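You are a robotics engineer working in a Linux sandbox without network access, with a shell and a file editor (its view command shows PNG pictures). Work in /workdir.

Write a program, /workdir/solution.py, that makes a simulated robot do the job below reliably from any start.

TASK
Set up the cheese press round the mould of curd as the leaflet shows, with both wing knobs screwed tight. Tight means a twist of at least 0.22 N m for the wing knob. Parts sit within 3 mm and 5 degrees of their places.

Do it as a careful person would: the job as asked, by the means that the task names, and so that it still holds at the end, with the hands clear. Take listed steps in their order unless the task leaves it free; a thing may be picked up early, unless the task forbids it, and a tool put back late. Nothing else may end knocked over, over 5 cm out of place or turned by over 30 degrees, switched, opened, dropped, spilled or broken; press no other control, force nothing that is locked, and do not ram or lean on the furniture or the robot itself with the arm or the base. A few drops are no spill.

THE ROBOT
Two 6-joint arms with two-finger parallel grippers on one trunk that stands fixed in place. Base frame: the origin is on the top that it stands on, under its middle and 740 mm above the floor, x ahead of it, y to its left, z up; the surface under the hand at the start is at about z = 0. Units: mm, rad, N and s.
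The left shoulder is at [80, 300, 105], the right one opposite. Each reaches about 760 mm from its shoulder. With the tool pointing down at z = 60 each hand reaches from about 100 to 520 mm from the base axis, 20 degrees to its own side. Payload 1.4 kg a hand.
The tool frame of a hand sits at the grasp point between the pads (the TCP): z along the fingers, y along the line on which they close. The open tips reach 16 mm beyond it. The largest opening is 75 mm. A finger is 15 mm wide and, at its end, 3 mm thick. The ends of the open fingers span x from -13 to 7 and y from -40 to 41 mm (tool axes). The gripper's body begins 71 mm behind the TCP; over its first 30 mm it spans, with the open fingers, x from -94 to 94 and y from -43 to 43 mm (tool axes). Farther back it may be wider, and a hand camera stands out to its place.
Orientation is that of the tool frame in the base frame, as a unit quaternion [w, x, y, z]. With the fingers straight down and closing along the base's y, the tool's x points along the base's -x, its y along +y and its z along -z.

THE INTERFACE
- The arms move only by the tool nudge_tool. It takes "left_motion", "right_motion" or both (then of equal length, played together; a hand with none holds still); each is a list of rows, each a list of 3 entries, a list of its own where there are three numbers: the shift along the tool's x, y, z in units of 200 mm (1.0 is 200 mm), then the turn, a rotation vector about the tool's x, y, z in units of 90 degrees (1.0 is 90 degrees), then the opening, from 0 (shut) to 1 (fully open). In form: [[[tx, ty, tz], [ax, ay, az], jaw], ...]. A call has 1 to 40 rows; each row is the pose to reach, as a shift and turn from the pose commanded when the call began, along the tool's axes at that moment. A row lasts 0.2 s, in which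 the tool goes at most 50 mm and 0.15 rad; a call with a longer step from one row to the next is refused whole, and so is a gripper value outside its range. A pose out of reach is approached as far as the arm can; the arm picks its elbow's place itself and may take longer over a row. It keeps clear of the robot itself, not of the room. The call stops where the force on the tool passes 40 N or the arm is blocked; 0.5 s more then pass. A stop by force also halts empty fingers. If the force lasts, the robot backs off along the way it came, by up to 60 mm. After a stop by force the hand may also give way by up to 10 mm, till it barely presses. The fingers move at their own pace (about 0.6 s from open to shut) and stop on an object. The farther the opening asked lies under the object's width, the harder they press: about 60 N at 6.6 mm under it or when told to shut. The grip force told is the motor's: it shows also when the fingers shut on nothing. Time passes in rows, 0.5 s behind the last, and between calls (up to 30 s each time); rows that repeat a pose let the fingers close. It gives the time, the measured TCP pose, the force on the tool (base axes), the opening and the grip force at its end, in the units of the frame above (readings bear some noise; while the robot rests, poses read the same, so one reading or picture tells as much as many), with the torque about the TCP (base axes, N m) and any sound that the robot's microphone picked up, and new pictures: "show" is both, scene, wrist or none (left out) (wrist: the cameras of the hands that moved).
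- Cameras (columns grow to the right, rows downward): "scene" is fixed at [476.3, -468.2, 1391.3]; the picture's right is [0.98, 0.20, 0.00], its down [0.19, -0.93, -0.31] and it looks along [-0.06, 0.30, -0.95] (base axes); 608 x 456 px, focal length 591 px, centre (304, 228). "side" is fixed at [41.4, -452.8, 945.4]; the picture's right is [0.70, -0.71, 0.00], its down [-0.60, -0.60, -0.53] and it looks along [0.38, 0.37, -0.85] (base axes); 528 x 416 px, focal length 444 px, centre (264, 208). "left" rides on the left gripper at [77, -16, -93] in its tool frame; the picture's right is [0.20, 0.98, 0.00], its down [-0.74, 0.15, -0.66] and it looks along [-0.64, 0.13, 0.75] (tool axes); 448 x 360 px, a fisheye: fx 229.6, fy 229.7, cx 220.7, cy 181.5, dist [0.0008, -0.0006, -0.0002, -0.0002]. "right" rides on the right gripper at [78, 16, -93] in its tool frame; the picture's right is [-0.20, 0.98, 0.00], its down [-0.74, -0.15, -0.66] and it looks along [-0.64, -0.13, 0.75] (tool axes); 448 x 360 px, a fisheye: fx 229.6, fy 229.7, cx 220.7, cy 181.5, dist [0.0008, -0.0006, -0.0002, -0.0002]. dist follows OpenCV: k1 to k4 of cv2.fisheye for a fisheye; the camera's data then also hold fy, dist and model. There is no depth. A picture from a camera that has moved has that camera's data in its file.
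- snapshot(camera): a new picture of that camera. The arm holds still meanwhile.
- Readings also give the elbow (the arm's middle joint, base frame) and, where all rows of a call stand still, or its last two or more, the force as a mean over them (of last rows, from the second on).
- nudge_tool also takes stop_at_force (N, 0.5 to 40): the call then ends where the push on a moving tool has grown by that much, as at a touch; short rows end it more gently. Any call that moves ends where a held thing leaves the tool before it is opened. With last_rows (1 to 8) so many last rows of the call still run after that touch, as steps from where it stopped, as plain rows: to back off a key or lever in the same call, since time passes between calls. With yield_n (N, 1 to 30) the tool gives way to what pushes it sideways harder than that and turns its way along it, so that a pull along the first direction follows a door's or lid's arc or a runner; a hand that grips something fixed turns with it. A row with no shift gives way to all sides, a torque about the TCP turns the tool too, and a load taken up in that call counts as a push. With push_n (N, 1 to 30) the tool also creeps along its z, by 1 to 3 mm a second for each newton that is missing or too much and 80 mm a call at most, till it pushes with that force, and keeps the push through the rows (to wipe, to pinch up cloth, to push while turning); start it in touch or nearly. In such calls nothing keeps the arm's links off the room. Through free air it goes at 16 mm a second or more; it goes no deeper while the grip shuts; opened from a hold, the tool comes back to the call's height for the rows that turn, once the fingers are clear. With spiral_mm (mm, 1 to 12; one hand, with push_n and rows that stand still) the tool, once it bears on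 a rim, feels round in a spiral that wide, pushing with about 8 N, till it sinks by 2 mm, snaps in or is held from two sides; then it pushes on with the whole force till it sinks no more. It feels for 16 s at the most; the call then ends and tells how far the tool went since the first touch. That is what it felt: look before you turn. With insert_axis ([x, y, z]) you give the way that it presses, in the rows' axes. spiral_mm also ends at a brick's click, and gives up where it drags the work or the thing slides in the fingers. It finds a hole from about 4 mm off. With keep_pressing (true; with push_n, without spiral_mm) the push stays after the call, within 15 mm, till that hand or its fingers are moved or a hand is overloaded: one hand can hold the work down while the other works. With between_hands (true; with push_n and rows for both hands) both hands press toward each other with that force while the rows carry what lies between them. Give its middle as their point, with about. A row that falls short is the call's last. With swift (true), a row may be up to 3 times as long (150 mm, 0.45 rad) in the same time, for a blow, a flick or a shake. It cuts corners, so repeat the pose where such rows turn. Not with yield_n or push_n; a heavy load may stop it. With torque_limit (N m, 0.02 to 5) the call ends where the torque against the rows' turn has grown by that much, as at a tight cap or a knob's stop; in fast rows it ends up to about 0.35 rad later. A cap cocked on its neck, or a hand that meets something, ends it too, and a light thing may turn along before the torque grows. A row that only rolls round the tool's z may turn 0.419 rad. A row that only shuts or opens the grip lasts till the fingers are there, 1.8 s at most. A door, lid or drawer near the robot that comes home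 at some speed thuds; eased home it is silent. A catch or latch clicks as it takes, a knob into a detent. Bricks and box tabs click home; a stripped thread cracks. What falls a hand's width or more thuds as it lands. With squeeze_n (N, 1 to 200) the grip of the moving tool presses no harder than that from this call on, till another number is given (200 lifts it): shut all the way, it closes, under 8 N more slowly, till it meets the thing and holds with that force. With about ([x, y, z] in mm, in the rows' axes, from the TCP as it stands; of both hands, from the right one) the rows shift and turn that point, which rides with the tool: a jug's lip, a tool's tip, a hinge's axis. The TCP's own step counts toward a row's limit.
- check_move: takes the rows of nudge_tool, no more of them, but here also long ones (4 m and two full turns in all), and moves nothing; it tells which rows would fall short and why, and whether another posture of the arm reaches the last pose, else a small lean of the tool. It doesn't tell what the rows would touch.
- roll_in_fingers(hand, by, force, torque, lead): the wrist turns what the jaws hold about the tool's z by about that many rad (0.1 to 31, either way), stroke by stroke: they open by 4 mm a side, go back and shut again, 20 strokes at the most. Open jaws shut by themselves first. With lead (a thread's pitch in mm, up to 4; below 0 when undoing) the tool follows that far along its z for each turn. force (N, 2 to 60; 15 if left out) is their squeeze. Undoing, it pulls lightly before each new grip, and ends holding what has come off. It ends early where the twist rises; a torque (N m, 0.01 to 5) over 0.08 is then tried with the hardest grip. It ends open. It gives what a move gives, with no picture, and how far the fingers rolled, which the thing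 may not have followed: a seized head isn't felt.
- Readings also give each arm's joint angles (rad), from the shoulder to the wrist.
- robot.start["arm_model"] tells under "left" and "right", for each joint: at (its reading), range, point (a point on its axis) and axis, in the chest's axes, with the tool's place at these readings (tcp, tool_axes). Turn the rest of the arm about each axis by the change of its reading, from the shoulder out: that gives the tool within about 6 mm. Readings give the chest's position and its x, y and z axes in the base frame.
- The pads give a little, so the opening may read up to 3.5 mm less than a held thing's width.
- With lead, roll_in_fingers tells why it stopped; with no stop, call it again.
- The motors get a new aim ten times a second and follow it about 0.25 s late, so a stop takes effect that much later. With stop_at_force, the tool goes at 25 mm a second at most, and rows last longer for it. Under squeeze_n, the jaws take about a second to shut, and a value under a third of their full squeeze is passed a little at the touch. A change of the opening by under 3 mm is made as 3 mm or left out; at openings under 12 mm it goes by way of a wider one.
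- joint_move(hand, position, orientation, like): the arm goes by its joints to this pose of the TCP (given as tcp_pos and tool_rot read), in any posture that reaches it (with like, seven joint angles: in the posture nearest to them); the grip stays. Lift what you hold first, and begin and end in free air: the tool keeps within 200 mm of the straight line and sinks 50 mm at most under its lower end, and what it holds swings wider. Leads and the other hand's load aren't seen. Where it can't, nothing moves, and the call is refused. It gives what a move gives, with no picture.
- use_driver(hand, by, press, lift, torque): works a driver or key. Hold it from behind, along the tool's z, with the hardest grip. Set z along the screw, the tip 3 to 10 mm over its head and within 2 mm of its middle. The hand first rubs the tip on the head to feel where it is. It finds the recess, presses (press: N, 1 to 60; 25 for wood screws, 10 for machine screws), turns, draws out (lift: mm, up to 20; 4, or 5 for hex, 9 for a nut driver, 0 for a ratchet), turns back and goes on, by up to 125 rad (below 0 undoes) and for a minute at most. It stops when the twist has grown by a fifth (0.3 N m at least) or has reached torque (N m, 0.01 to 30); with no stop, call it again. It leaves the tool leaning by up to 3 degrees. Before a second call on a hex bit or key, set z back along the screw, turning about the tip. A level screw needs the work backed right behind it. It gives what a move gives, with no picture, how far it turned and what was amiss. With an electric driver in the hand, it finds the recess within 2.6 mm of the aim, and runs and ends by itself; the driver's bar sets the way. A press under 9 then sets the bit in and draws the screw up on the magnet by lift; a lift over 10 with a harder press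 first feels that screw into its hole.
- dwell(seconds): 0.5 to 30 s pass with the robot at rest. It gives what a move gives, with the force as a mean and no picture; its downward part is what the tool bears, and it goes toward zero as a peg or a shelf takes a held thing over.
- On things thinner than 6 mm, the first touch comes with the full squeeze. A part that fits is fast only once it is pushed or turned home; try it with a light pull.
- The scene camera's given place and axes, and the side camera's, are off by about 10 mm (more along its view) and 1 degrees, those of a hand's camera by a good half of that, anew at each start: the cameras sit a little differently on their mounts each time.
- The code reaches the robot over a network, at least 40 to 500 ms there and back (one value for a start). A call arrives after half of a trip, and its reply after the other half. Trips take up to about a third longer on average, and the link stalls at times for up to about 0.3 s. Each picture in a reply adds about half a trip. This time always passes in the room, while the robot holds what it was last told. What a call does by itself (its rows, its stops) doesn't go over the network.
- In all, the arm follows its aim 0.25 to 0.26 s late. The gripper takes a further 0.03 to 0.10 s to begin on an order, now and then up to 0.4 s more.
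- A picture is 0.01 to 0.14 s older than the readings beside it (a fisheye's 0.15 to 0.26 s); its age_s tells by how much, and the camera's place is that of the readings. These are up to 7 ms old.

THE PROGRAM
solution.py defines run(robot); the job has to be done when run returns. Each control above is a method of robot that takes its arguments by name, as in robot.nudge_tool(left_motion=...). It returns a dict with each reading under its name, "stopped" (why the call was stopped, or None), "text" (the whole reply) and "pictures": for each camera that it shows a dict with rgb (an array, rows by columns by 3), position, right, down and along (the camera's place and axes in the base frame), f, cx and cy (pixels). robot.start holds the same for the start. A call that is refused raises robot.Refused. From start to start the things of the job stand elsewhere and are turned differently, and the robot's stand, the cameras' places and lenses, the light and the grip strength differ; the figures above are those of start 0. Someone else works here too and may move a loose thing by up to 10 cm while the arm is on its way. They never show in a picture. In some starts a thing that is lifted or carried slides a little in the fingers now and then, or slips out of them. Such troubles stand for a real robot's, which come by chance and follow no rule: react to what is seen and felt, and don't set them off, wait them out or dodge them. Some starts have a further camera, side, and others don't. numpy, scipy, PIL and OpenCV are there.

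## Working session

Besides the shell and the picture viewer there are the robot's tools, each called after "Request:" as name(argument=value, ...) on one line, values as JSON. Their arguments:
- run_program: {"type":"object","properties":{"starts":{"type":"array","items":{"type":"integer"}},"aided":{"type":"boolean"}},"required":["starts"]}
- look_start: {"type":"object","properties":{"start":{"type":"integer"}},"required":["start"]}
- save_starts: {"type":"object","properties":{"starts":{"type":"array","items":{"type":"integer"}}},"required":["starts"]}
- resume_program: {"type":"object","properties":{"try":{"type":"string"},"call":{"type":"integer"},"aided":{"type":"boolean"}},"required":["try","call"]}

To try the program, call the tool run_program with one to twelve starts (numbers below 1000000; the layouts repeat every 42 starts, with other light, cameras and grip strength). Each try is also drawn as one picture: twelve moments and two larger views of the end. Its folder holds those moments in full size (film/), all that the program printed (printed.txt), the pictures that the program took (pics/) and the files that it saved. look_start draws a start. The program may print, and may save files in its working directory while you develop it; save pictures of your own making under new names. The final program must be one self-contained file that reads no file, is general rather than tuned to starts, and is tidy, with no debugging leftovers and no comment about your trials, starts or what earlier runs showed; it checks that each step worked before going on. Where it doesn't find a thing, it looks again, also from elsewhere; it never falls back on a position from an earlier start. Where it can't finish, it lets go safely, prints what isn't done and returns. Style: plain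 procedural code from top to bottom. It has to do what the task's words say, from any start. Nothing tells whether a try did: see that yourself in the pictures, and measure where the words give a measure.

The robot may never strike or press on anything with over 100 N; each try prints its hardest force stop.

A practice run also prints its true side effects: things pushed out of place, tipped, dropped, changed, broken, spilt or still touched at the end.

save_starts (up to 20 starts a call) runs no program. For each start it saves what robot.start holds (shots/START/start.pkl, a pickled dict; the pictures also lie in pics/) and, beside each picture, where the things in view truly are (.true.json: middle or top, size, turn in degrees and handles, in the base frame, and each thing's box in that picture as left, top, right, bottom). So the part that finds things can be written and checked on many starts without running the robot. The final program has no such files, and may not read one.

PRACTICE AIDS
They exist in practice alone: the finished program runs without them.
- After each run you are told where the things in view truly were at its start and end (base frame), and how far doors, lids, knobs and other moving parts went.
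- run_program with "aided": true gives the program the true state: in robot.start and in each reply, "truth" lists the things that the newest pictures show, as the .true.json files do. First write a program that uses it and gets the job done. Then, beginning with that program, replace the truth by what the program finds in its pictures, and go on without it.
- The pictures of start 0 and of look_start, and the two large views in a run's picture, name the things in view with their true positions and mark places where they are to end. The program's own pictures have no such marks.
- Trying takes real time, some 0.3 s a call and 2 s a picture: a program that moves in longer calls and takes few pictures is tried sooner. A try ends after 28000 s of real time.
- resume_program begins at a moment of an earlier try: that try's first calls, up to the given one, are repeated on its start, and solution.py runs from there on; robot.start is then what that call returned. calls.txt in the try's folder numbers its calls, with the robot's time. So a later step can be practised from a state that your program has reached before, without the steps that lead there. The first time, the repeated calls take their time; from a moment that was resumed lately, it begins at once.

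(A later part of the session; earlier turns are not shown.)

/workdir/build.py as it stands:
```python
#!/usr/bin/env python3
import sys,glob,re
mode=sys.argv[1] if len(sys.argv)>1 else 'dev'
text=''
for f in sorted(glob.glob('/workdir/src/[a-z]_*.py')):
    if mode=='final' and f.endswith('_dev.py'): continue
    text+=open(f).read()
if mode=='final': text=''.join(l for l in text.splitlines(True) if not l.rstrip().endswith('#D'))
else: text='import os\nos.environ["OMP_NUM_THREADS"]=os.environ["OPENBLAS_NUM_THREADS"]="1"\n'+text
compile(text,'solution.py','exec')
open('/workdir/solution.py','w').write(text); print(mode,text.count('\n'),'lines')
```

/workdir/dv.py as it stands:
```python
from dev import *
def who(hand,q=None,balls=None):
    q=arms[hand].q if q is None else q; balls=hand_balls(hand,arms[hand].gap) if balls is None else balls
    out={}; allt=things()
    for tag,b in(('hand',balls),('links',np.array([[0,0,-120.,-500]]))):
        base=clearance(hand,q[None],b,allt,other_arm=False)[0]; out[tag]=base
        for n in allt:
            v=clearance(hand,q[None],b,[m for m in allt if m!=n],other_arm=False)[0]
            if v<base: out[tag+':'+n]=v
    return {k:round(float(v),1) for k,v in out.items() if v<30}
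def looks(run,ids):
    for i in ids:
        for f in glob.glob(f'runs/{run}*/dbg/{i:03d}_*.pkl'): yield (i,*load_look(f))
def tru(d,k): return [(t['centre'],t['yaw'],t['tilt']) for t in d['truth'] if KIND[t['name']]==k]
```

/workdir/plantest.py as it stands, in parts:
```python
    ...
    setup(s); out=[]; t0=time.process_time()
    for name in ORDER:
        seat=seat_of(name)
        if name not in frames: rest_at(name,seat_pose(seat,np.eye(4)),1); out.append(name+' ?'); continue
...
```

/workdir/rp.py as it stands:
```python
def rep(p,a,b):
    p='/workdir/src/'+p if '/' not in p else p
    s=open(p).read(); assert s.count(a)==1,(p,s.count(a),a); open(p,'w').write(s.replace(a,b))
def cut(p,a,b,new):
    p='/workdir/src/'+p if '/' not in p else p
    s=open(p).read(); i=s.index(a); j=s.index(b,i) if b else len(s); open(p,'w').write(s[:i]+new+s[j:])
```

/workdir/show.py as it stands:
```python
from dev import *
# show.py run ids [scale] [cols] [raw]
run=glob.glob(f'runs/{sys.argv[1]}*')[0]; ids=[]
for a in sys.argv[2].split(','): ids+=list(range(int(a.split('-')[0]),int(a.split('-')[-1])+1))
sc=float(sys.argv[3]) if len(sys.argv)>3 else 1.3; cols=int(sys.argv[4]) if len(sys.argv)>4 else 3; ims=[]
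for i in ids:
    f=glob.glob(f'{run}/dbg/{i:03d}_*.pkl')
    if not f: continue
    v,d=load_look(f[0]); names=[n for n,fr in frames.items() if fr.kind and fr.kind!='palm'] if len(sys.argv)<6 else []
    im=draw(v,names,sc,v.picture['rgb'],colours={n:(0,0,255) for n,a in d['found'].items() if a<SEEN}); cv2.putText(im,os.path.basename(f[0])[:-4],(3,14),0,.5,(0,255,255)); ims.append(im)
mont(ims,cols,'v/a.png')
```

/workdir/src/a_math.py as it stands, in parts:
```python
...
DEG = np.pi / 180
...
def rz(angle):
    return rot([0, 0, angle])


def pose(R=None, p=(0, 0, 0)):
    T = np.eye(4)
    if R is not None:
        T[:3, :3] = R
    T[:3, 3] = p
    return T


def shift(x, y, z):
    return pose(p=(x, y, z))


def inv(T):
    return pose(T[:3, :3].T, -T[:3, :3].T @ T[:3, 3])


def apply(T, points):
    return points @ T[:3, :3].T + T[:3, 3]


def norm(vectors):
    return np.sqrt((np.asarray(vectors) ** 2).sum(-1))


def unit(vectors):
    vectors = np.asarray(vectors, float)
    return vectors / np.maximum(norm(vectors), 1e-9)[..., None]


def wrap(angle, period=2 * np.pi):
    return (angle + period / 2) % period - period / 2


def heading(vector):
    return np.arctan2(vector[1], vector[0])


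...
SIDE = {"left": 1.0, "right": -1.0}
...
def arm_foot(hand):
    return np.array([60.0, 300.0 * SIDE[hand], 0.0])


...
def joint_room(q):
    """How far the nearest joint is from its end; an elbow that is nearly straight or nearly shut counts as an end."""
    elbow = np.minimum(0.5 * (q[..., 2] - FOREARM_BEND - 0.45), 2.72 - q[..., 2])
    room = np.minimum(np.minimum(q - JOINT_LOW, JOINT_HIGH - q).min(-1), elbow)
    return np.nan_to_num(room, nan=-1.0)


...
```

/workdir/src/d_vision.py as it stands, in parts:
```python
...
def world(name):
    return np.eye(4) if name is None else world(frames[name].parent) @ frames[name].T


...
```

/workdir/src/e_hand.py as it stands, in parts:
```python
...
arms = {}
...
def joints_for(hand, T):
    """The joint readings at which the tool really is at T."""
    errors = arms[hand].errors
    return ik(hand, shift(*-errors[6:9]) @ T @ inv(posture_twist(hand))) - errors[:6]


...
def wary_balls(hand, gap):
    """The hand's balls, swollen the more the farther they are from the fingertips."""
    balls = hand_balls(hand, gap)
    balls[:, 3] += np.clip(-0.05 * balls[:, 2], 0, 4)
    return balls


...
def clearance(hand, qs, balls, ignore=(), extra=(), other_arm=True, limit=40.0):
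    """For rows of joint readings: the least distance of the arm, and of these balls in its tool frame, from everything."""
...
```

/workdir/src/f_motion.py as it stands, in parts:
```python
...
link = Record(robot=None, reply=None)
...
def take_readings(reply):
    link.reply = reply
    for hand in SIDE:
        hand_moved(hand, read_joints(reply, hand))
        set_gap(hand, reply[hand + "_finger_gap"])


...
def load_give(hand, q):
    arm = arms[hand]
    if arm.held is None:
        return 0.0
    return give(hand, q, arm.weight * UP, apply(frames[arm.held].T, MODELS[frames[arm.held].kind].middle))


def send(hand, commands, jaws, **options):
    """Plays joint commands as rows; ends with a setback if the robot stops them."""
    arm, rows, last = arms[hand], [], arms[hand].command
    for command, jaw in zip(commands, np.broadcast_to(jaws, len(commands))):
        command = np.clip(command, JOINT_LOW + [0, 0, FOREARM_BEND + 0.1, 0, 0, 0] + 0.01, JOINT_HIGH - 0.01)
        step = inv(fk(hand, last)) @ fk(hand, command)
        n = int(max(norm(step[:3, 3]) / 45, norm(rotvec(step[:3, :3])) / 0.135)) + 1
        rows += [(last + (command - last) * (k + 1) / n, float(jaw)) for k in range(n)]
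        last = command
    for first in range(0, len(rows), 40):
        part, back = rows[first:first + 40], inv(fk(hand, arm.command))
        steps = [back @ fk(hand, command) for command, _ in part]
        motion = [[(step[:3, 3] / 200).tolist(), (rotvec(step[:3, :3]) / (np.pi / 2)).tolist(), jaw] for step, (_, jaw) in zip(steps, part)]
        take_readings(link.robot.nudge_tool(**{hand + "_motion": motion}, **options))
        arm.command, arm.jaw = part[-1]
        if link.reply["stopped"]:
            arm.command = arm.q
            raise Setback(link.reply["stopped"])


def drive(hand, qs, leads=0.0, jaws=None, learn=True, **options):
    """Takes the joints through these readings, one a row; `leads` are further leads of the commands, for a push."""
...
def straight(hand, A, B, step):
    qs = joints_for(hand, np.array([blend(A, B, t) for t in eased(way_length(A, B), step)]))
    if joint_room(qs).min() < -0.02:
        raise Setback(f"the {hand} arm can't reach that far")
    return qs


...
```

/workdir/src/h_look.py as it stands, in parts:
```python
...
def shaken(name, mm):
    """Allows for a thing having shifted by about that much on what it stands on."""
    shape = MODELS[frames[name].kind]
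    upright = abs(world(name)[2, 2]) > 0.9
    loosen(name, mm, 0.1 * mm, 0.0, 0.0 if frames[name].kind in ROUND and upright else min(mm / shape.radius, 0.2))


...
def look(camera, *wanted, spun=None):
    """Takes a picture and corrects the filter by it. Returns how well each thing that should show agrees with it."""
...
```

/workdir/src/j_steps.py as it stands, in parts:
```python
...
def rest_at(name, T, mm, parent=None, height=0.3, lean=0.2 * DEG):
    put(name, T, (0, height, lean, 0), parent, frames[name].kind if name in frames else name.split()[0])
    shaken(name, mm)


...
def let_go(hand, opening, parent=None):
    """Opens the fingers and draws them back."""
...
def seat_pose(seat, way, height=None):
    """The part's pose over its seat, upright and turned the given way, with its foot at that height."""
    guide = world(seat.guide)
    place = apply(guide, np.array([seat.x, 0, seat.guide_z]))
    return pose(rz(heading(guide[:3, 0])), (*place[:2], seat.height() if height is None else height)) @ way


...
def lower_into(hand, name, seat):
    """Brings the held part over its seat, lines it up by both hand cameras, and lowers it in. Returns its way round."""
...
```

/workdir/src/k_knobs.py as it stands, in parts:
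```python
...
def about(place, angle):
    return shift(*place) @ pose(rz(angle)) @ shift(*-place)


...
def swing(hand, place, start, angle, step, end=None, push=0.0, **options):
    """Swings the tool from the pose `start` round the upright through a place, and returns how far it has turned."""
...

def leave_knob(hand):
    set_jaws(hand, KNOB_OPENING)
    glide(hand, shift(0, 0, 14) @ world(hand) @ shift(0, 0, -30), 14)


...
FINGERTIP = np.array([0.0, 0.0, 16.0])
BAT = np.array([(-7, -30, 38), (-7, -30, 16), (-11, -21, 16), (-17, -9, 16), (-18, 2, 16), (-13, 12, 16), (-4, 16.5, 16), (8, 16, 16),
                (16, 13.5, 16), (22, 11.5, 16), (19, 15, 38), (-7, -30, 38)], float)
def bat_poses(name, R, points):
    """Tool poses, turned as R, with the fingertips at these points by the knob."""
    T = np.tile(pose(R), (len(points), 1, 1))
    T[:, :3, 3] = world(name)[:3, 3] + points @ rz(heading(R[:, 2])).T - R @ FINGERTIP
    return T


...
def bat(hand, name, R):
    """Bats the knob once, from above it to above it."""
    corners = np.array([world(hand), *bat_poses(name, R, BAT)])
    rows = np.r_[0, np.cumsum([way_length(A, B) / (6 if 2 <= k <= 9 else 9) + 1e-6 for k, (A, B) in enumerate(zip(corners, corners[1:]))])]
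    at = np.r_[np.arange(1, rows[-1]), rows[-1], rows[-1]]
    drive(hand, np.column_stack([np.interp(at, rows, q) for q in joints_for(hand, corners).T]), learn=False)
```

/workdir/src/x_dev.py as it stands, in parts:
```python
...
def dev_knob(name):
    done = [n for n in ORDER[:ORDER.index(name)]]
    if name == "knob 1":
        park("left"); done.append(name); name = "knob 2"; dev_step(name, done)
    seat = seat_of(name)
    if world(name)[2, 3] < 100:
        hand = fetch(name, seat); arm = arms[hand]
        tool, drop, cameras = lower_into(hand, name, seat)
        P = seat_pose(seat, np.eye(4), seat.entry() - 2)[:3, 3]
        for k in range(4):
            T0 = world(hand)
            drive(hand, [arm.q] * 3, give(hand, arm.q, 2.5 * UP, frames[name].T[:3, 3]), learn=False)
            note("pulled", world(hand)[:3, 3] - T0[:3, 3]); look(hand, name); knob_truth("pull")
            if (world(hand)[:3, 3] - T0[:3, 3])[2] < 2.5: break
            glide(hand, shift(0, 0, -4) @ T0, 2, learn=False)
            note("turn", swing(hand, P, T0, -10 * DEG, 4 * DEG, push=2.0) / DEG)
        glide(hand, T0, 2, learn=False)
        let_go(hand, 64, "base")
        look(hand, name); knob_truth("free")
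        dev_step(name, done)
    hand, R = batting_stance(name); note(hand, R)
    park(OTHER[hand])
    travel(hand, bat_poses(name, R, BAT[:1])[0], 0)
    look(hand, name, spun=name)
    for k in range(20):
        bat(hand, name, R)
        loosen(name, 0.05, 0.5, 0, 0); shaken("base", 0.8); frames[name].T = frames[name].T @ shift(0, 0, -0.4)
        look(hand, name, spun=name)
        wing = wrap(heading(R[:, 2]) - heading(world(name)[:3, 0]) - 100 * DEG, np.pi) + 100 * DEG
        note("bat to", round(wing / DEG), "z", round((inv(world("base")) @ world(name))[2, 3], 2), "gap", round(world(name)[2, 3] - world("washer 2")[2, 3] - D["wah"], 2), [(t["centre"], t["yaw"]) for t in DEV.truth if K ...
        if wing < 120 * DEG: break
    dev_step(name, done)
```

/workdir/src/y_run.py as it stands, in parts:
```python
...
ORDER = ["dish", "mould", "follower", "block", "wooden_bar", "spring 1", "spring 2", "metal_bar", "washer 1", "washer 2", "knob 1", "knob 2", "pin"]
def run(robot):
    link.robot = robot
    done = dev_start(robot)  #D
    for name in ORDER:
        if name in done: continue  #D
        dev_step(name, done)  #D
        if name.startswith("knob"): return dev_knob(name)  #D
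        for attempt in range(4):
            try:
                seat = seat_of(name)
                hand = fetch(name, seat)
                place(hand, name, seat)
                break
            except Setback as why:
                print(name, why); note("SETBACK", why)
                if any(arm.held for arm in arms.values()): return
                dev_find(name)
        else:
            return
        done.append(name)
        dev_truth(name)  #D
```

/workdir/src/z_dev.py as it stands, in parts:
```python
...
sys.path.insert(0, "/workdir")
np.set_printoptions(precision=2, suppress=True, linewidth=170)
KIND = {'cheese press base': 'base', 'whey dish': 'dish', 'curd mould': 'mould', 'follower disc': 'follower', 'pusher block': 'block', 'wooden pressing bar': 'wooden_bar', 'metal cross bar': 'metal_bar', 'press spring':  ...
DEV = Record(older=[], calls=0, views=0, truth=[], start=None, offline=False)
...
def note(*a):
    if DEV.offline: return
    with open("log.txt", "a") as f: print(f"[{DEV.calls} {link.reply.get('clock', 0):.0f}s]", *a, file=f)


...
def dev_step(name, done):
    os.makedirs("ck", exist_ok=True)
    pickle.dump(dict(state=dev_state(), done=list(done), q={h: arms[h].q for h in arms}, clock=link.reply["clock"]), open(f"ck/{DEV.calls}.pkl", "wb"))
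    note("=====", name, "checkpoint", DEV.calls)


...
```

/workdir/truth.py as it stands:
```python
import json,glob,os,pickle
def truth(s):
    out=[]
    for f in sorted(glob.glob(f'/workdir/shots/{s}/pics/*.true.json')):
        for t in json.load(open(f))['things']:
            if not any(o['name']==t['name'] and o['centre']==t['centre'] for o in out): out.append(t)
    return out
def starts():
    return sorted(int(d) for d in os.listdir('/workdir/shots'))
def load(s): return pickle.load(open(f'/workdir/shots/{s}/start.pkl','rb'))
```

Request:
resume_program(try="027_start4", call=636, aided=true)

```text
start 4: the program ran to its end; ended at 1006 s after 5 calls; force stops 0; side effects: none; picture: runs/028_start4/film.png
truly, at the start (base frame, mm): cheese press base middle [549.0, 174.0, 112.0], turned 176.0 degrees; whey dish middle [269.0, 391.0, 11.0], turned -16.0 degrees; curd mould middle [108.0, -139.0, 36.0], turned 45.0 degrees; follower disc middle [377.0, -104.0, 23.0], turned 28.0 degrees; pusher block middle [441.0, 33.0, 13.0], turned 0.0 degrees; wooden pressing bar middle [248.0, 87.0, 24.0], turned -83.0 degrees; gauge pin middle [456.0, 354.0, 53.0], turned -90.0 degrees; press spring middle [395.0, 363.0, 29.0], turned -23.0 degrees; press spring middle [520.0, 436.0, 19.0], turned 107.0 degrees; metal cross bar middle [313.0, 94.0, 19.0], turned -83.0 degrees; nylon washer middle [399.0, 503.0, 23.0], turned -90.0 degrees; nylon washer middle [399.0, 453.0, 23.0], turned -90.0 degrees; wing knob middle [127.0, 30.0, 10.0], turned 57.0 degrees; wing knob middle [403.0, -303.0, 10.0], turned 147.0 degrees; leaflet middle [638.0, -222.0, 133.0], turned -84.0 degrees; peg board middle [427.0, 429.0, 18.0], turned -90.0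 degrees
truly, at the end (base frame, mm): cheese press base middle [546.0, 171.0, 112.0], turned 174.0 degrees; whey dish middle [545.0, 163.0, 41.0], turned -7.0 degrees; curd mould middle [546.0, 171.0, 70.0], turned 97.0 degrees; follower disc middle [545.0, 172.0, 101.0], turned -7.0 degrees; pusher block middle [546.0, 172.0, 128.0], turned 38.0 degrees; wooden pressing bar middle [546.0, 171.0, 150.0], turned -6.0 degrees; gauge pin middle [456.0, 354.0, 53.0], turned -90.0 degrees; press spring middle [451.0, 182.0, 179.0], turned -47.0 degrees; press spring middle [640.0, 160.0, 179.0], turned 83.0 degrees; metal cross bar middle [545.0, 171.0, 203.0], turned -6.0 degrees; nylon washer middle [641.0, 160.0, 210.0], turned -148.0 degrees; wing knob middle [452.0, 182.0, 225.0], turned 29.0 degrees; wing knob middle [640.0, 160.0, 232.0], turned 135.0 degrees; leaflet middle [638.0, -222.0, 133.0], turned -84.0 degrees; bar rest middle [280.0, 90.0, 7.0], turned -83.0 degrees; peg board middle [428.0, 429.0, 18.0], turned -90.0 degrees
resumed /workdir/runs/027_start4/ck/636.pkl 0.0094143037790465
```

```bash
cd /workdir; cat runs/028_start4/log.txt | cut -c1-220; cat runs/028_start4/calls.txt | tail -6 | cut -c1-200; python3 show.py 028 1-400 1.3 3 >/dev/null 2>&1; ls runs/028_start4/dbg
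```

```text
[636 984s] ===== knob 2 checkpoint 636
[636 984s] left [[-0.28 -0.19  0.94]
 [-0.51  0.86  0.02]
 [-0.81 -0.47 -0.34]]
[639 999s] look 160 left 6 {'washer 2': 0.33, 'knob 2': 0.73}
[641 1006s] look 161 left 6 {'washer 2': 0.32, 'knob 2': 0.72}
[641 1006s] bat to 44 z 222.25 gap 8.16 [([546.0, 171.0, 112.0], 174.0), ([452.0, 182.0, 225.0], 29.0), ([640.0, 160.0, 232.0], 135.0)]
[641 1006s] ===== knob 2 checkpoint 641
636 984.0 s snapshot
637 992.6 s nudge_tool
638 999.1 s nudge_tool
639 999.3 s snapshot
640 1006.0 s nudge_tool
641 1006.2 s snapshot
160_left.pkl
161_left.pkl
```

```bash
cd /workdir; python3 show.py 028 160-161 2 2; python3 - <<'EOF'
from dv import *
for i,v,d in looks('028',[160,161]):
    R=np.array([[-0.28,-0.19,0.94],[-0.51,0.86,0.02],[-0.81,-0.47,-0.34]])
    K=world('knob 2'); print(i,heading(K[:3,0])/DEG,K[:3,3],tru(d,'knob'), rz(heading(R[:,2])).T@(apply(world('left'),FINGERTIP)-K[:3,3]), arms['left'].bias/DEG, arms['left'].q)
EOF
```

```text
160 -41.24545664394426 [641.45 160.72 218.54] [([452.0, 182.0, 225.0], 29.0, 0), ([640.0, 160.0, 232.0], 136.0, 0)] [-12.17 -30.97  38.05] [-0.   -0.01  0.01 -0.01 -0.   -0.  ] [0.35 0.41 1.26 0.29 1.93 0.68]
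161 137.29851866745136 [641.31 159.32 218.97] [([452.0, 182.0, 225.0], 29.0, 0), ([640.0, 160.0, 232.0], 135.0, 0)] [ -6.   -28.66  28.04] [-0.   -0.01  0.01 -0.01 -0.   -0.  ] [0.35 0.45 1.22 0.32 1.94 0.69]
```

View /workdir/v/a.png

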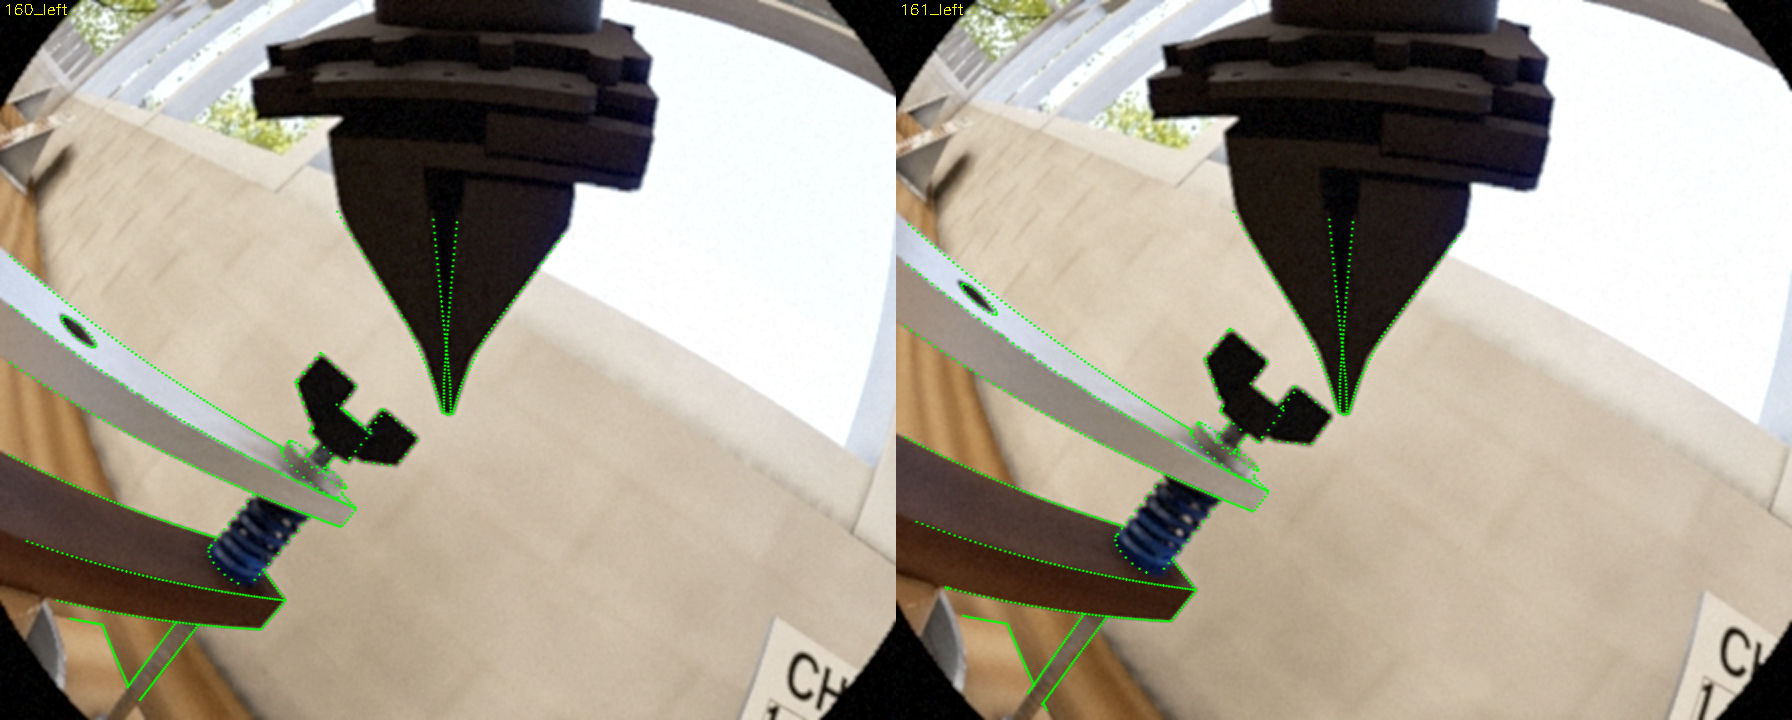

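```bash
cd /workdir; python3 - <<'EOF'
from rp import *
rep('f_motion.py','''        take_readings(link.robot.nudge_tool(**{hand + "_motion": motion}, **options))
''','''        was = arm.q, arm.command  #D
        take_readings(link.robot.nudge_tool(**{hand + "_motion": motion}, **options))
        dev_move(hand, was, part)  #D
''')
open('src/z_dev.py','a').write('''

def dev_move(hand, was, part):
    arm = arms[hand]
    with open("moves.pkl", "ab") as f:
        pickle.dump(dict(hand=hand, call=DEV.calls, q0=was[0], c0=was[1], rows=np.array([c for c, _ in part]), q=arm.q, held=arm.held, load=load_give(hand, arm.q), stopped=link.reply["stopped"], force=link.reply[hand + "_contact_force"], torque=link.reply[hand + "_torque"]), f)
''')
cut('x_dev.py','    for k in range(20):\n        bat(','    dev_step(name, done)\n','''    arm = arms[hand]
    for k in range(2):
        for T, p in zip(bat_poses(name, R, BAT), BAT):
            q0 = arm.q
            drive(hand, straight(hand, world(hand), T, 6), learn=False)
            note(p, rz(heading(R[:, 2])).T @ (apply(world(hand), FINGERTIP) - apply(T, FINGERTIP)), "moved", (arm.q - q0) / DEG, "cmd-q", (arm.command - arm.q) / DEG)
        look(hand, name, spun=name)
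        note([(t["centre"], t["yaw"]) for t in DEV.truth if KIND[t["name"]] in ("knob", "base")])
''')
EOF
sed -i 's/np.set_printoptions(precision=2, suppress=True, linewidth=170)/np.set_printoptions(precision=2, suppress=True, linewidth=170, floatmode="maxprec")/' src/z_dev.py; ./build.py dev; tail -12 src/x_dev.py
```

```text
dev 1886 lines
    park(OTHER[hand])
    travel(hand, bat_poses(name, R, BAT[:1])[0], 0)
    look(hand, name, spun=name)
    arm = arms[hand]
    for k in range(2):
        for T, p in zip(bat_poses(name, R, BAT), BAT):
            q0 = arm.q
            drive(hand, straight(hand, world(hand), T, 6), learn=False)
            note(p, rz(heading(R[:, 2])).T @ (apply(world(hand), FINGERTIP) - apply(T, FINGERTIP)), "moved", (arm.q - q0) / DEG, "cmd-q", (arm.command - arm.q) / DEG)
        look(hand, name, spun=name)
        note([(t["centre"], t["yaw"]) for t in DEV.truth if KIND[t["name"]] in ("knob", "base")])
    dev_step(name, done)
```

Request:
resume_program(try="027_start4", call=636, aided=true)

```text
start 4: the program ran to its end; ended at 1045 s after 29 calls; force stops 0; side effects: none; picture: runs/029_start4/film.png
truly, at the start (base frame, mm): cheese press base middle [549.0, 174.0, 112.0], turned 176.0 degrees; whey dish middle [269.0, 391.0, 11.0], turned -16.0 degrees; curd mould middle [108.0, -139.0, 36.0], turned 45.0 degrees; follower disc middle [377.0, -104.0, 23.0], turned 28.0 degrees; pusher block middle [441.0, 33.0, 13.0], turned 0.0 degrees; wooden pressing bar middle [248.0, 87.0, 24.0], turned -83.0 degrees; gauge pin middle [456.0, 354.0, 53.0], turned -90.0 degrees; press spring middle [395.0, 363.0, 29.0], turned -23.0 degrees; press spring middle [520.0, 436.0, 19.0], turned 107.0 degrees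; metal cross bar middle [313.0, 94.0, 19.0], turned -83.0 degrees; nylon washer middle [399.0, 503.0, 23.0], turned -90.0 degrees; nylon washer middle [399.0, 453.0, 23.0], turned -90.0 degrees; wing knob middle [127.0, 30.0, 10.0], turned 57.0 degrees; wing knob middle [403.0, -303.0, 10.0], turned 147.0 degrees; leaflet middle [638.0, -222.0, 133.0], turned -84.0 degrees; peg board middle [427.0, 429.0, 18.0], turned -90.0 degrees
truly, at the end (base frame, mm): cheese press base middle [548.0, 166.0, 112.0], turned 176.0 degrees; whey dish middle [548.0, 158.0, 41.0], turned -5.0 degrees; curd mould middle [549.0, 166.0, 70.0], turned 99.0 degrees; follower disc middle [549.0, 167.0, 101.0], turned -4.0 degrees; pusher block middle [549.0, 167.0, 128.0], turned 40.0 degrees; wooden pressing bar middle [549.0, 166.0, 150.0], turned -4.0 degrees; gauge pin middle [456.0, 354.0, 53.0], turned -90.0 degrees; press spring middle [454.0, 173.0, 179.0], turned -45.0 degrees; press spring middle [644.0, 159.0, 179.0], turned 86.0 degrees; metal cross bar middle [549.0, 166.0, 203.0], turned -4.0 degrees; nylon washer middle [644.0, 160.0, 210.0], turned -145.0 degrees; wing knob middle [454.0, 173.0, 225.0], turned 31.0 degrees; wing knob middle [643.0, 160.0, 232.0], turned 147.0 degrees; leaflet middle [638.0, -222.0, 133.0], turned -84.0 degrees; bar rest middle [280.0, 90.0, 7.0], turned -83.0 degrees; peg board middle [428.0, 429.0, 18.0], turned -90.0 degrees
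resumed /workdir/runs/027_start4/ck/636.pkl 0.0094143037790465
```

```bash
cd /workdir; tail -n +6 runs/029_start4/log.txt | cut -d' ' -f3- | tr -s ' ' | cut -c1-200
```

```text
[ -7. -30. 38.] [-1.19 -0.34 3.62] moved [-0.45 0.8 -1.83 0.83 -0.8 0.22] cmd-q [-0.42 1.34 -1.05 0.98 -0.48 0.96]
[ -7. -30. 16.] [-0.83 -0.76 0.56] moved [ 0.13 -0.01 5.07 -4.26 0.36 0.24] cmd-q [-0.11 -0.37 1.47 -1.84 0.66 0.08]
[-11. -21. 16.] [ 1.56 -0.41 -9.87] moved [-1.01 -0.68 2.48 -0.91 -0.9 -0.52] cmd-q [-0.42 -2.03 1.54 -1.88 -0.77 -0.92]
[-17. -9. 16.] [ 2.5 -0.65 -7.92] moved [-1.21 -2.18 2.79 -0.93 -1.19 -0.76] cmd-q [-0.41 -2.18 2.05 -2.09 -0.71 -0.64]
[-18. 2. 16.] [ 1.76 -0.11 -9.1 ] moved [-1.33 -1.35 2.32 -1.28 -1.13 -0.34] cmd-q [-0.41 -1.9 1.24 -1.42 -0.82 -0.81]
[-13. 12. 16.] [-2.03 -9.61 -8.4 ] moved [-0.9 0.02 -0.16 -0.01 -2.76 -0.41] cmd-q [-0.97 -1.52 -0.67 -1.48 0.57 -0.95]
[-4. 16.5 16. ] [ -6.99 -16.32 -1.38] moved [-0.23 0.65 -1.94 0.61 -1.13 -0.22] cmd-q [-1.61 1.34 -1.27 -0.91 2.37 -1.06]
[ 8. 16. 16.] [-14.44 -18.01 -1.08] moved [-0.05 1.81 -3.65 2.99 -0.49 -0.19] cmd-q [-1.89 2.3 -1.52 -1.67 2.55 -0.99]
[16. 13.5 16. ] [-17.09 -17.14 0.83] moved [-0.01 1.64 -3.16 1.95 -0.07 0.03] cmd-q [-1.82 2.69 -1.3 -4.53 2.68 -0.47]
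[22. 11.5 16. ] [-15.52 -15.58 3.99] moved [-0.2 1.79 -3.18 1.2 -0.16 0.04] cmd-q [-1.56 2.46 -0.44 -4.98 2.88 -0.58]
[19. 15. 38.] [-1.67 0.68 -0.18] moved [-1.47 0.82 -3.58 0.84 1.82 -0.57] cmd-q [-0.42 1.24 -1.26 0.74 0.76 -0.59]
[ -7. -30. 38.] [ 3.94 -1.63 -8.22] moved [ 6.31 -1.19 2.95 -0.55 5.65 2.64] cmd-q [ 0.49 -2.17 1.52 -0.97 1.06 0.96]
look 161 left 6 {'knob 2': 0.66}
[([548.0, 167.0, 112.0], 176.0), ([453.0, 175.0, 225.0], 31.0), ([643.0, 160.0, 232.0], 147.0)]
[ -7. -30. 38.] [-0.33 -2.29 0.42] moved [ 0.98 0.12 -1.82 1.26 2.31 1.22] cmd-q [ 0.23 0.13 -0.64 0.64 0.78 0.72]
[ -7. -30. 16.] [ 1.45 0.43 -3.24] moved [-0.33 -0.09 5.41 -4.64 -0.09 -0.24] cmd-q [-0.32 -1.54 1.74 -1.9 -0.4 -0.91]
[-11. -21. 16.] [ 1.57 -1.08 -7.93] moved [-0.79 -1.55 3.13 -1.48 -1. -0.71] cmd-q [-0.48 -1.85 1.36 -1.48 -0.8 -0.66]
[-17. -9. 16.] [ 0.99 -0.74 -9.26] moved [-1.31 -2.53 3.8 -1.28 -1.44 -0.52] cmd-q [-0.41 -1.74 1.03 -1.42 -0.59 -0.67]
[-18. 2. 16.] [ 1.02 -0.53 -8.74] moved [-1.4 -1.13 1.49 -0.53 -1.4 -0.55] cmd-q [-0.39 -1.77 1.19 -1.56 -0.57 -0.7 ]
[-13. 12. 16.] [ -2.49 -10.02 -9.19] moved [-0.86 -0.04 0.29 -0.53 -2.54 -0.23] cmd-q [-1.01 -1.38 -1.04 -1.14 0.53 -1.06]
[-4. 16.5 16. ] [ -8.16 -15.09 -7.56] moved [-0.38 1.04 -2.41 1.98 -1.16 -0.35] cmd-q [-1.55 1.06 -1.2 -0.81 2.27 -1.07]
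[ 8. 16. 16.] [-13.53 -18.14 -1.75] moved [-0.01 1.66 -3.55 1.74 -0.54 -0.25] cmd-q [-1.92 2.16 -1.54 -3.26 2.4 -0.99]
[16. 13.5 16. ] [-12.42 -17.73 2.86] moved [-0.17 1.93 -3.27 0.72 -0.33 0.06] cmd-q [-1.74 2.25 -1.21 -3.07 2.67 -0.72]
[22. 11.5 16. ] [-2.47 2.48 5.71] moved [-1.51 2.34 -3.21 -0.12 1.65 -0.7 ] cmd-q [-0.21 1.47 -0.31 -2.21 0.98 -0.4 ]
[19. 15. 38.] [ 1.41 0.93 -1.39] moved [-0.23 0.37 -3.76 3.21 -0.01 0.49] cmd-q [-0.2 0.53 -0.94 1.14 -0.69 0.75]
[ -7. -30. 38.] [ 1.2 -2.87 -11.4 ] moved [ 6.7 -1.99 3.97 0.02 6.07 2.7 ] cmd-q [ 0.14 -1.88 0.78 -0.67 0.4 0.41]
look 162 left 6 {'washer 2': 0.36, 'knob 2': 0.67}
[([548.0, 166.0, 112.0], 176.0), ([454.0, 173.0, 225.0], 31.0), ([643.0, 160.0, 232.0], 147.0)]
===== knob 2 checkpoint 665
```

```bash
cd /workdir; python3 - <<'EOF'
from rp import *
rep('./plantest.py',"    for name in ORDER:\n","""    B=world('base'); DRAG,TURN=float(os.environ.get('DRAG',0)),float(os.environ.get('TURN',0))
    foot=min((arm_foot(h) for h in SIDE),key=lambda f:norm(f-B[:3,3])); way=unit((foot-B[:3,3])*[1,1,0]); skew=wrap(heading(B[:3,0])-heading(way),np.pi)
    out.append(f"r{norm(foot-B[:3,3]):.0f} skew{skew/DEG:.0f}")
    rest_at('base',shift(*way*DRAG)@B@pose(rz(np.sign(skew)*TURN*DEG)),1)
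    for name in ORDER:
""")
EOF
export OMP_NUM_THREADS=1; (timeout 560 python3 plantest.py 0 2 34 37 38 28 16 > p1.txt 2>&1 &  DRAG=42 timeout 560 python3 plantest.py 0 2 34 37 38 28 16 > p2.txt 2>&1; wait); cat p1.txt; echo; cat p2.txt
```

```text
0 r541 skew14 dih l>l35/2.2 mod l48/1.4 for l48/1.6 blk l42/2.5 wor l^rS/2.0 sp1 l^l80/2.0 sp2 l46/1.5 mer l46/3.6 wa1 l50/5.0d12 wa2 l46/2.0d4 kn1 r90/3.0 kn2 r105/2.9 pin l66/1.6 2s
2 r548 skew-20 dih r42/2.1 mod r35/2.2 for r48/1.7 blk r42/2.7 wor r52/5.4d40 sp1 l>r^l80/1.5 sp2 l50/1.5 mer r^lS/2.5 wa1 l50/3.8d12 wa2 l50/2.2d12 kn1 r90/2.7 kn2 r60/2.7 pin r66/1.5 3s
34 r574 skew13 dih l>l42/2.4 mod l48/1.4 for l48/2.3 blk l15/inf wor r^lS/2.4d4 sp1 l>l^l80/3.6d40 sp2 l46/2.0 mer l30/inf wa1 l0/inf wa2 l50/2.0d4 kn1 r>l80/3.8 kn2 r80/2.6 pin l72/2.0 5s
37 r545 skew-8 dih r42/1.6 mod l48/1.5 for r48/1.7 blk r>l42/3.7 wor l^lS/2.3 sp1 l50/1.7 sp2 l^l80/1.4 mer r46/3.4 wa1 l50/2.5d12 wa2 l50/3.6d12 kn1 r90/2.5 kn2 r>l90/2.3 pin r66/1.6 2s
38 r535 skew11 dih l28/2.4 mod l48/1.4 for r>l48/1.5 blk l42/3.5 wor l46/4.2d40 sp1 l^l80/2.1 sp2 l46/1.5 mer l46/3.2 wa1 l50/4.6d12 wa2 l46/1.9d4 kn1 r>r90/2.6 kn2 r105/4.7 pin l66/1.7 1s
28 r435 skew16 dih l20/1.6 mod l35/1.1 for l42/1.3 blk r>l28/1.3 wor r>l40/2.4d4 sp1 l50/2.5 sp2 l42/1.1 mer l46/2.4 wa1 l50/2.5d12 wa2 l35/1.6d4 kn1 r90/3.3 kn2 r>r90/2.4 pin l54/1.2 2s
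16 r503 skew24 dih l28/2.0 mod l42/1.2 for l48/1.2 blk r>l42/1.5 wor r>l46/3.6d25 sp1 l^l72/1.5 sp2 l0/inf mer l46/7.0 wa1 l50/2.9d12 wa2 l42/1.8d4 kn1 l90/2.5 kn2 r80/2.7 pin l60/1.4 3s

0 r541 skew14 dih l10/2.7 mod l48/1.4 for l48/1.5 blk l42/1.8 wor l46/3.7d25 sp1 l^l72/1.6 sp2 l42/1.4 mer l46/2.1 wa1 l50/3.3d12 wa2 l42/1.9d4 kn1 r90/2.5 kn2 r105/2.9 pin l60/1.5 1s
2 r548 skew-20 dih r42/1.8 mod r35/1.8 for r42/1.5 blk r42/2.0 wor r46/3.4d25 sp1 l^l72/1.4 sp2 l50/1.4 mer r46/2.4 wa1 l50/3.4d12 wa2 l50/2.2d12 kn1 r90/2.6 kn2 r60/2.7 pin r66/1.4 1s
34 r574 skew13 dih l>l35/2.2 mod l42/1.3 for l48/1.5 blk r>l42/2.3 wor l^rS/2.8 sp1 l^l80/1.9 sp2 l42/1.7 mer l46/3.1 wa1 l50/3.8d12 wa2 l46/1.9d4 kn1 r105/3.8 kn2 r72/2.5 pin l66/1.7 2s
37 r545 skew-8 dih r35/1.5 mod l48/1.5 for r42/1.4 blk r35/2.2 wor l^lS/2.3 sp1 l50/1.7 sp2 l^l80/1.4 mer l^lS/2.2 wa1 l50/2.4d12 wa2 l50/3.3d12 kn1 r90/2.6 kn2 r>l90/2.3 pin r66/1.4 3s
38 r535 skew11 dih l28/1.9 mod l42/1.3 for r48/2.5 blk l35/2.1 wor l46/2.5d25 sp1 l^r90/1.5 sp2 l42/1.4 mer l^l46/4.1 wa1 l50/3.2d12 wa2 l35/1.7d4 kn1 r>r90/2.5 kn2 r105/4.7 pin l60/1.5 2s
28 r435 skew16 dih l10/1.7 mod l35/1.1 for l42/1.2 blk r>l28/1.2 wor r>l34/2.1d4 sp1 l46/1.8 sp2 l42/1.1 mer l^rS/2.5 wa1 l46/2.0d12 wa2 l42/1.7d4 kn1 r90/2.5 kn2 r>r90/2.4 pin l50/1.2 4s
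16 r503 skew24 dih l20/1.7 mod l35/1.1 for l48/1.2 blk r>l42/1.4 wor r>l46/2.9d25 sp1 l^l66/1.3 sp2 l0/inf mer l40/2.9 wa1 l50/2.5d12 wa2 l42/1.7d4 kn1 l90/2.5 kn2 r80/2.7 pin l60/1.3 3s
```

```bash
cd /workdir; python3 - <<'EOF'
from rp import *
rep('k_knobs.py','''def leave_knob(hand):''','''def room_to_swing(hand, name, place, angle):
    """How much of this swing round a place the hand can make from where it is."""
    angles = np.linspace(0, angle, 11)[1:]
    qs = joints_for(hand, np.array([about(place, a) @ world(hand) for a in angles]))
    good = joint_room(qs) > 0.02
    good[good] = clearance(hand, qs[good], wary_balls(hand, arms[hand].gap + 10), [name]) > 2
    return angle * good.cumprod().mean()


def start_thread(hand, name, seat):
    """Sets the held knob on its rod and turns it, with a light push, so that the thread takes it."""
    lower_into(hand, name, seat)
    place = seat_pose(seat, np.eye(4))[:3, 3]
    if room_to_swing(hand, name, place, -30 * DEG) > -20 * DEG:
        swing(hand, place, world(hand), room_to_swing(hand, name, place, 20 * DEG), 4 * DEG)
    turned = swing(hand, place, world(hand), min(room_to_swing(hand, name, place, -40 * DEG), -8 * DEG), 4 * DEG, push=2.5)
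    note("thread started by", round(turned / DEG))  #D
    yaw = heading((world(name) @ inv(seat_pose(seat, np.eye(4))))[:3, 0])
    let_go(hand, 62, "base")
    rest_at(name, seat_pose(seat, pose(rz(yaw))), 0.5, "base", 1.5, 1 * DEG)
    shaken("base", 1.5)
    look(hand, name, spun=name)
    note("placed", name, (inv(world("base")) @ world(name))[:3, 3])  #D


def leave_knob(hand):''')
cut('y_run.py','''        if name.startswith("knob"): return''','''        for attempt''','')
rep('y_run.py','''                place(hand, name, seat)''','''                (start_thread if name.startswith("knob") else place)(hand, name, seat)''')
EOF
./build.py dev
```

```text
dev 1910 lines
```

Request:
run_program(starts=[1,10,28,38], aided=true)

```text
start 1: the program ran to its end; ended at 232 s after 178 calls; force stops 0; side effects: none; picture: runs/030_start1/film.png
truly, at the start (base frame, mm): cheese press base middle [440.0, 155.0, 112.0], turned -79.0 degrees; whey dish middle [182.0, 472.0, 11.0], turned -174.0 degrees; curd mould middle [297.0, -74.0, 36.0], turned 173.0 degrees; follower disc middle [432.0, -120.0, 23.0], turned -71.0 degrees; pusher block middle [401.0, -226.0, 13.0], turned 113.0 degrees; wooden pressing bar middle [145.0, 129.0, 10.0], turned 91.0 degrees; gauge pin middle [478.0, 335.0, 53.0], turned -90.0 degrees; press spring middle [479.0, 596.0, 19.0], turned 38.0 degrees; press spring middle [349.0, 419.0, 19.0], turned 107.0 degrees; metal cross bar middle [266.0, 135.0, 19.0], turned -98.0 degrees; nylon washer middle [422.0, 485.0, 23.0], turned -90.0 degrees; nylon washer middle [422.0, 435.0, 23.0], turned -90.0 degrees; wing knob middle [163.0, -69.0, 10.0], turned -114.0 degrees; wing knob middle [271.0, -200.0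, 10.0], turned 179.0 degrees; leaflet middle [626.0, -243.0, 133.0], turned -91.0 degrees; peg board middle [450.0, 410.0, 18.0], turned -90.0 degrees
truly, at the end (base frame, mm): cheese press base middle [440.0, 155.0, 112.0], turned -79.0 degrees; whey dish middle [431.0, 153.0, 41.0], turned -78.0 degrees; curd mould middle [439.0, 155.0, 70.0], turned -150.0 degrees; follower disc middle [439.0, 155.0, 102.0], turned -34.0 degrees; pusher block middle [440.0, 155.0, 128.0], turned 146.0 degrees; wooden pressing bar middle [145.0, 129.0, 10.0], turned 91.0 degrees; gauge pin middle [478.0, 335.0, 53.0], turned -90.0 degrees; press spring middle [479.0, 596.0, 19.0], turned 38.0 degrees; press spring middle [349.0, 419.0, 19.0], turned 107.0 degrees; metal cross bar middle [266.0, 135.0, 19.0], turned -98.0 degrees; nylon washer middle [422.0, 485.0, 23.0], turned -90.0 degrees; nylon washer middle [422.0, 435.0, 23.0], turned -90.0 degrees; wing knob middle [163.0, -69.0, 10.0], turned -114.0 degrees; wing knob middle [271.0, -200.0, 10.0], turned 179.0 degrees; bar rest middle [233.0, 139.0, 7.0], turned -98.0 degrees; peg board middle [450.0, 410.0, 18.0], turned -90.0 degrees
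wooden_bar the fingers didn't close on the wooden_bar
wooden_bar the left arm can't reach that far
wooden_bar the left arm can't reach that far
wooden_bar the left arm can't reach that far

start 10: the program ran to its end; ended at 546 s after 321 calls; force stops 0; side effects: cp yoke is still touched; picture: runs/030_start10/film.png
truly, at the start (base frame, mm): cheese press base middle [420.0, 200.0, 112.0], turned -90.0 degrees; whey dish middle [269.0, 511.0, 11.0], turned -106.0 degrees; curd mould middle [296.0, 2.0, 36.0], turned -96.0 degrees; follower disc middle [471.0, -21.0, 23.0], turned 115.0 degrees; pusher block middle [320.0, -169.0, 13.0], turned -152.0 degrees; wooden pressing bar middle [183.0, -49.0, 10.0], turned 80.0 degrees; gauge pin middle [459.0, 412.0, 53.0], turned -91.0 degrees; press spring middle [546.0, 284.0, 19.0], turned -102.0 degrees; press spring middle [566.0, 397.0, 19.0], turned -83.0 degrees; metal cross bar middle [251.0, 223.0, 19.0], turned -78.0 degrees; nylon washer middle [406.0, 563.0, 23.0], turned -91.0 degrees; nylon washer middle [405.0, 513.0, 23.0], turned -91.0 degrees; wing knob middle [346.0, -255.0, 10.0], turned -160.0 degrees; wing knob middle [297.0, -92.0, 10.0], turned -153.0 degrees; peg board middle [433.0, 488.0, 18.0], turned -91.0 degrees; leaflet middle [667.0, -124.0, 133.0], turned -89.0 degrees
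truly, at the end (base frame, mm): cheese press base middle [420.0, 200.0, 112.0], turned -90.0 degrees; whey dish middle [410.0, 199.0, 41.0], turned -88.0 degrees; curd mould middle [417.0, 200.0, 70.0], turned -90.0 degrees; follower disc middle [417.0, 201.0, 101.0], turned 135.0 degrees; pusher block middle [418.0, 202.0, 128.0], turned -102.0 degrees; wooden pressing bar middle [420.0, 200.0, 150.0], turned 90.0 degrees; gauge pin middle [459.0, 412.0, 53.0], turned -91.0 degrees; press spring middle [419.0, 106.0, 179.0], turned -92.0 degrees; press spring middle [420.0, 294.0, 179.0], turned -128.0 degrees; metal cross bar middle [415.0, 203.0, 229.0], turned -91.0 degrees; nylon washer middle [406.0, 563.0, 23.0], turned -91.0 degrees; nylon washer middle [405.0, 513.0, 23.0], turned -91.0 degrees; wing knob middle [346.0, -255.0, 10.0], turned -160.0 degrees; wing knob middle [297.0, -92.0, 10.0], turned -153.0 degrees; bar rest middle [219.0, 216.0, 7.0], turned -78.0 degrees; peg board middle [433.0, 488.0, 18.0], turned -91.0 degrees
metal_bar the metal_bar isn't where it was
metal_bar the metal_bar doesn't go in

start 28: the program ran to its end; ended at 411 s after 226 calls; force stops 0; side effects: none; picture: runs/030_start28/film.png
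truly, at the start (base frame, mm): cheese press base middle [483.0, 197.0, 112.0], turned 2.0 degrees; whey dish middle [271.0, 333.0, 11.0], turned -91.0 degrees; curd mould middle [336.0, -65.0, 36.0], turned -52.0 degrees; follower disc middle [479.0, -79.0, 23.0], turned -169.0 degrees; pusher block middle [484.0, -184.0, 13.0], turned -165.0 degrees; wooden pressing bar middle [194.0, 137.0, 17.0], turned -104.0 degrees; gauge pin middle [514.0, 351.0, 53.0], turned -76.0 degrees; press spring middle [322.0, 473.0, 19.0], turned -151.0 degrees; press spring middle [454.0, 394.0, 29.0], turned 23.0 degrees; metal cross bar middle [313.0, 142.0, 19.0], turned -88.0 degrees; nylon washer middle [422.0, 483.0, 23.0], turned -76.0 degrees; nylon washer middle [435.0, 434.0, 23.0], turned -76.0 degrees; wing knob middle [281.0, -299.0, 10.0], turned 125.0 degrees; wing knob middle [104.0, -146.0, 10.0], turned 27.0 degrees; peg board middle [468.0, 417.0, 18.0], turned -76.0 degrees; bar rest middle [280.0, 141.0, 7.0], turned -88.0 degrees
truly, at the end (base frame, mm): cheese press base middle [483.0, 197.0, 112.0], turned 2.0 degrees; whey dish middle [484.0, 206.0, 41.0], turned 178.0 degrees; curd mould middle [483.0, 199.0, 70.0], turned -32.0 degrees; follower disc middle [483.0, 199.0, 101.0], turned -179.0 degrees; pusher block middle [483.0, 199.0, 128.0], turned -119.0 degrees; wooden pressing bar middle [482.0, 198.0, 151.0], turned -178.0 degrees; gauge pin middle [514.0, 351.0, 53.0], turned -76.0 degrees; press spring middle [577.0, 200.0, 179.0], turned 77.0 degrees; press spring middle [457.0, 395.0, 29.0], turned 30.0 degrees; metal cross bar middle [313.0, 142.0, 19.0], turned -88.0 degrees; nylon washer middle [422.0, 483.0, 23.0], turned -76.0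 degrees; nylon washer middle [435.0, 434.0, 23.0], turned -76.0 degrees; wing knob middle [281.0, -299.0, 10.0], turned 125.0 degrees; wing knob middle [104.0, -146.0, 10.0], turned 27.0 degrees; peg board middle [468.0, 417.0, 18.0], turned -76.0 degrees; bar rest middle [280.0, 141.0, 7.0], turned -88.0 degrees
spring 2 stopped in row 6 (left hand): the held thing left the tool; the commanded pose is now the measured one

start 38: the program ran to its end; ended at 82 s after 51 calls; force stops 0; side effects: none; picture: runs/030_start38/film.png
truly, at the start (base frame, mm): cheese press base middle [546.0, 77.0, 112.0], turned -14.0 degrees; whey dish middle [232.0, 298.0, 11.0], turned -132.0 degrees; curd mould middle [356.0, -147.0, 36.0], turned -55.0 degrees; follower disc middle [273.0, -378.0, 23.0], turned 173.0 degrees; pusher block middle [57.0, -120.0, 13.0], turned 15.0 degrees; wooden pressing bar middle [211.0, 82.0, 24.0], turned -117.0 degrees; gauge pin middle [478.0, 235.0, 53.0], turned -90.0 degrees; press spring middle [580.0, 314.0, 19.0], turned -76.0 degrees; press spring middle [360.0, 251.0, 19.0], turned 81.0 degrees; metal cross bar middle [270.0, 53.0, 19.0], turned -117.0 degrees; nylon washer middle [422.0, 385.0, 23.0], turned -90.0 degrees; nylon washer middle [422.0, 335.0, 23.0], turned -90.0 degrees; wing knob middle [254.0, -290.0, 10.0], turned -90.0 degrees; wing knob middle [486.0, -84.0, 10.0], turned 167.0 degrees; peg board middle [450.0, 310.0, 18.0], turned -90.0 degrees; leaflet middle [627.0, -261.0, 133.0], turned -89.0 degrees
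truly, at the end (base frame, mm): cheese press base middle [546.0, 77.0, 112.0], turned -14.0 degrees; whey dish middle [244.0, 285.0, 11.0], turned -131.0 degrees; curd mould middle [356.0, -147.0, 36.0], turned -55.0 degrees; follower disc middle [273.0, -378.0, 23.0], turned 173.0 degrees; pusher block middle [57.0, -120.0, 13.0], turned 15.0 degrees; wooden pressing bar middle [211.0, 82.0, 24.0], turned -117.0 degrees; gauge pin middle [478.0, 235.0, 53.0], turned -90.0 degrees; press spring middle [580.0, 314.0, 19.0], turned -76.0 degrees; press spring middle [360.0, 251.0, 19.0], turned 81.0 degrees; metal cross bar middle [270.0, 53.0, 19.0], turned -117.0 degrees; nylon washer middle [422.0, 385.0, 23.0], turned -90.0 degrees; nylon washer middle [422.0, 335.0, 23.0], turned -90.0 degrees; wing knob middle [254.0, -290.0, 10.0], turned -90.0 degrees; wing knob middle [486.0, -84.0, 10.0], turned 167.0 degrees; peg board middle [450.0, 310.0, 18.0], turned -90.0 degrees
dish the fingers didn't close on the dish
dish the fingers didn't close on the dish
dish the fingers didn't close on the dish
dish the fingers didn't close on the dish
```

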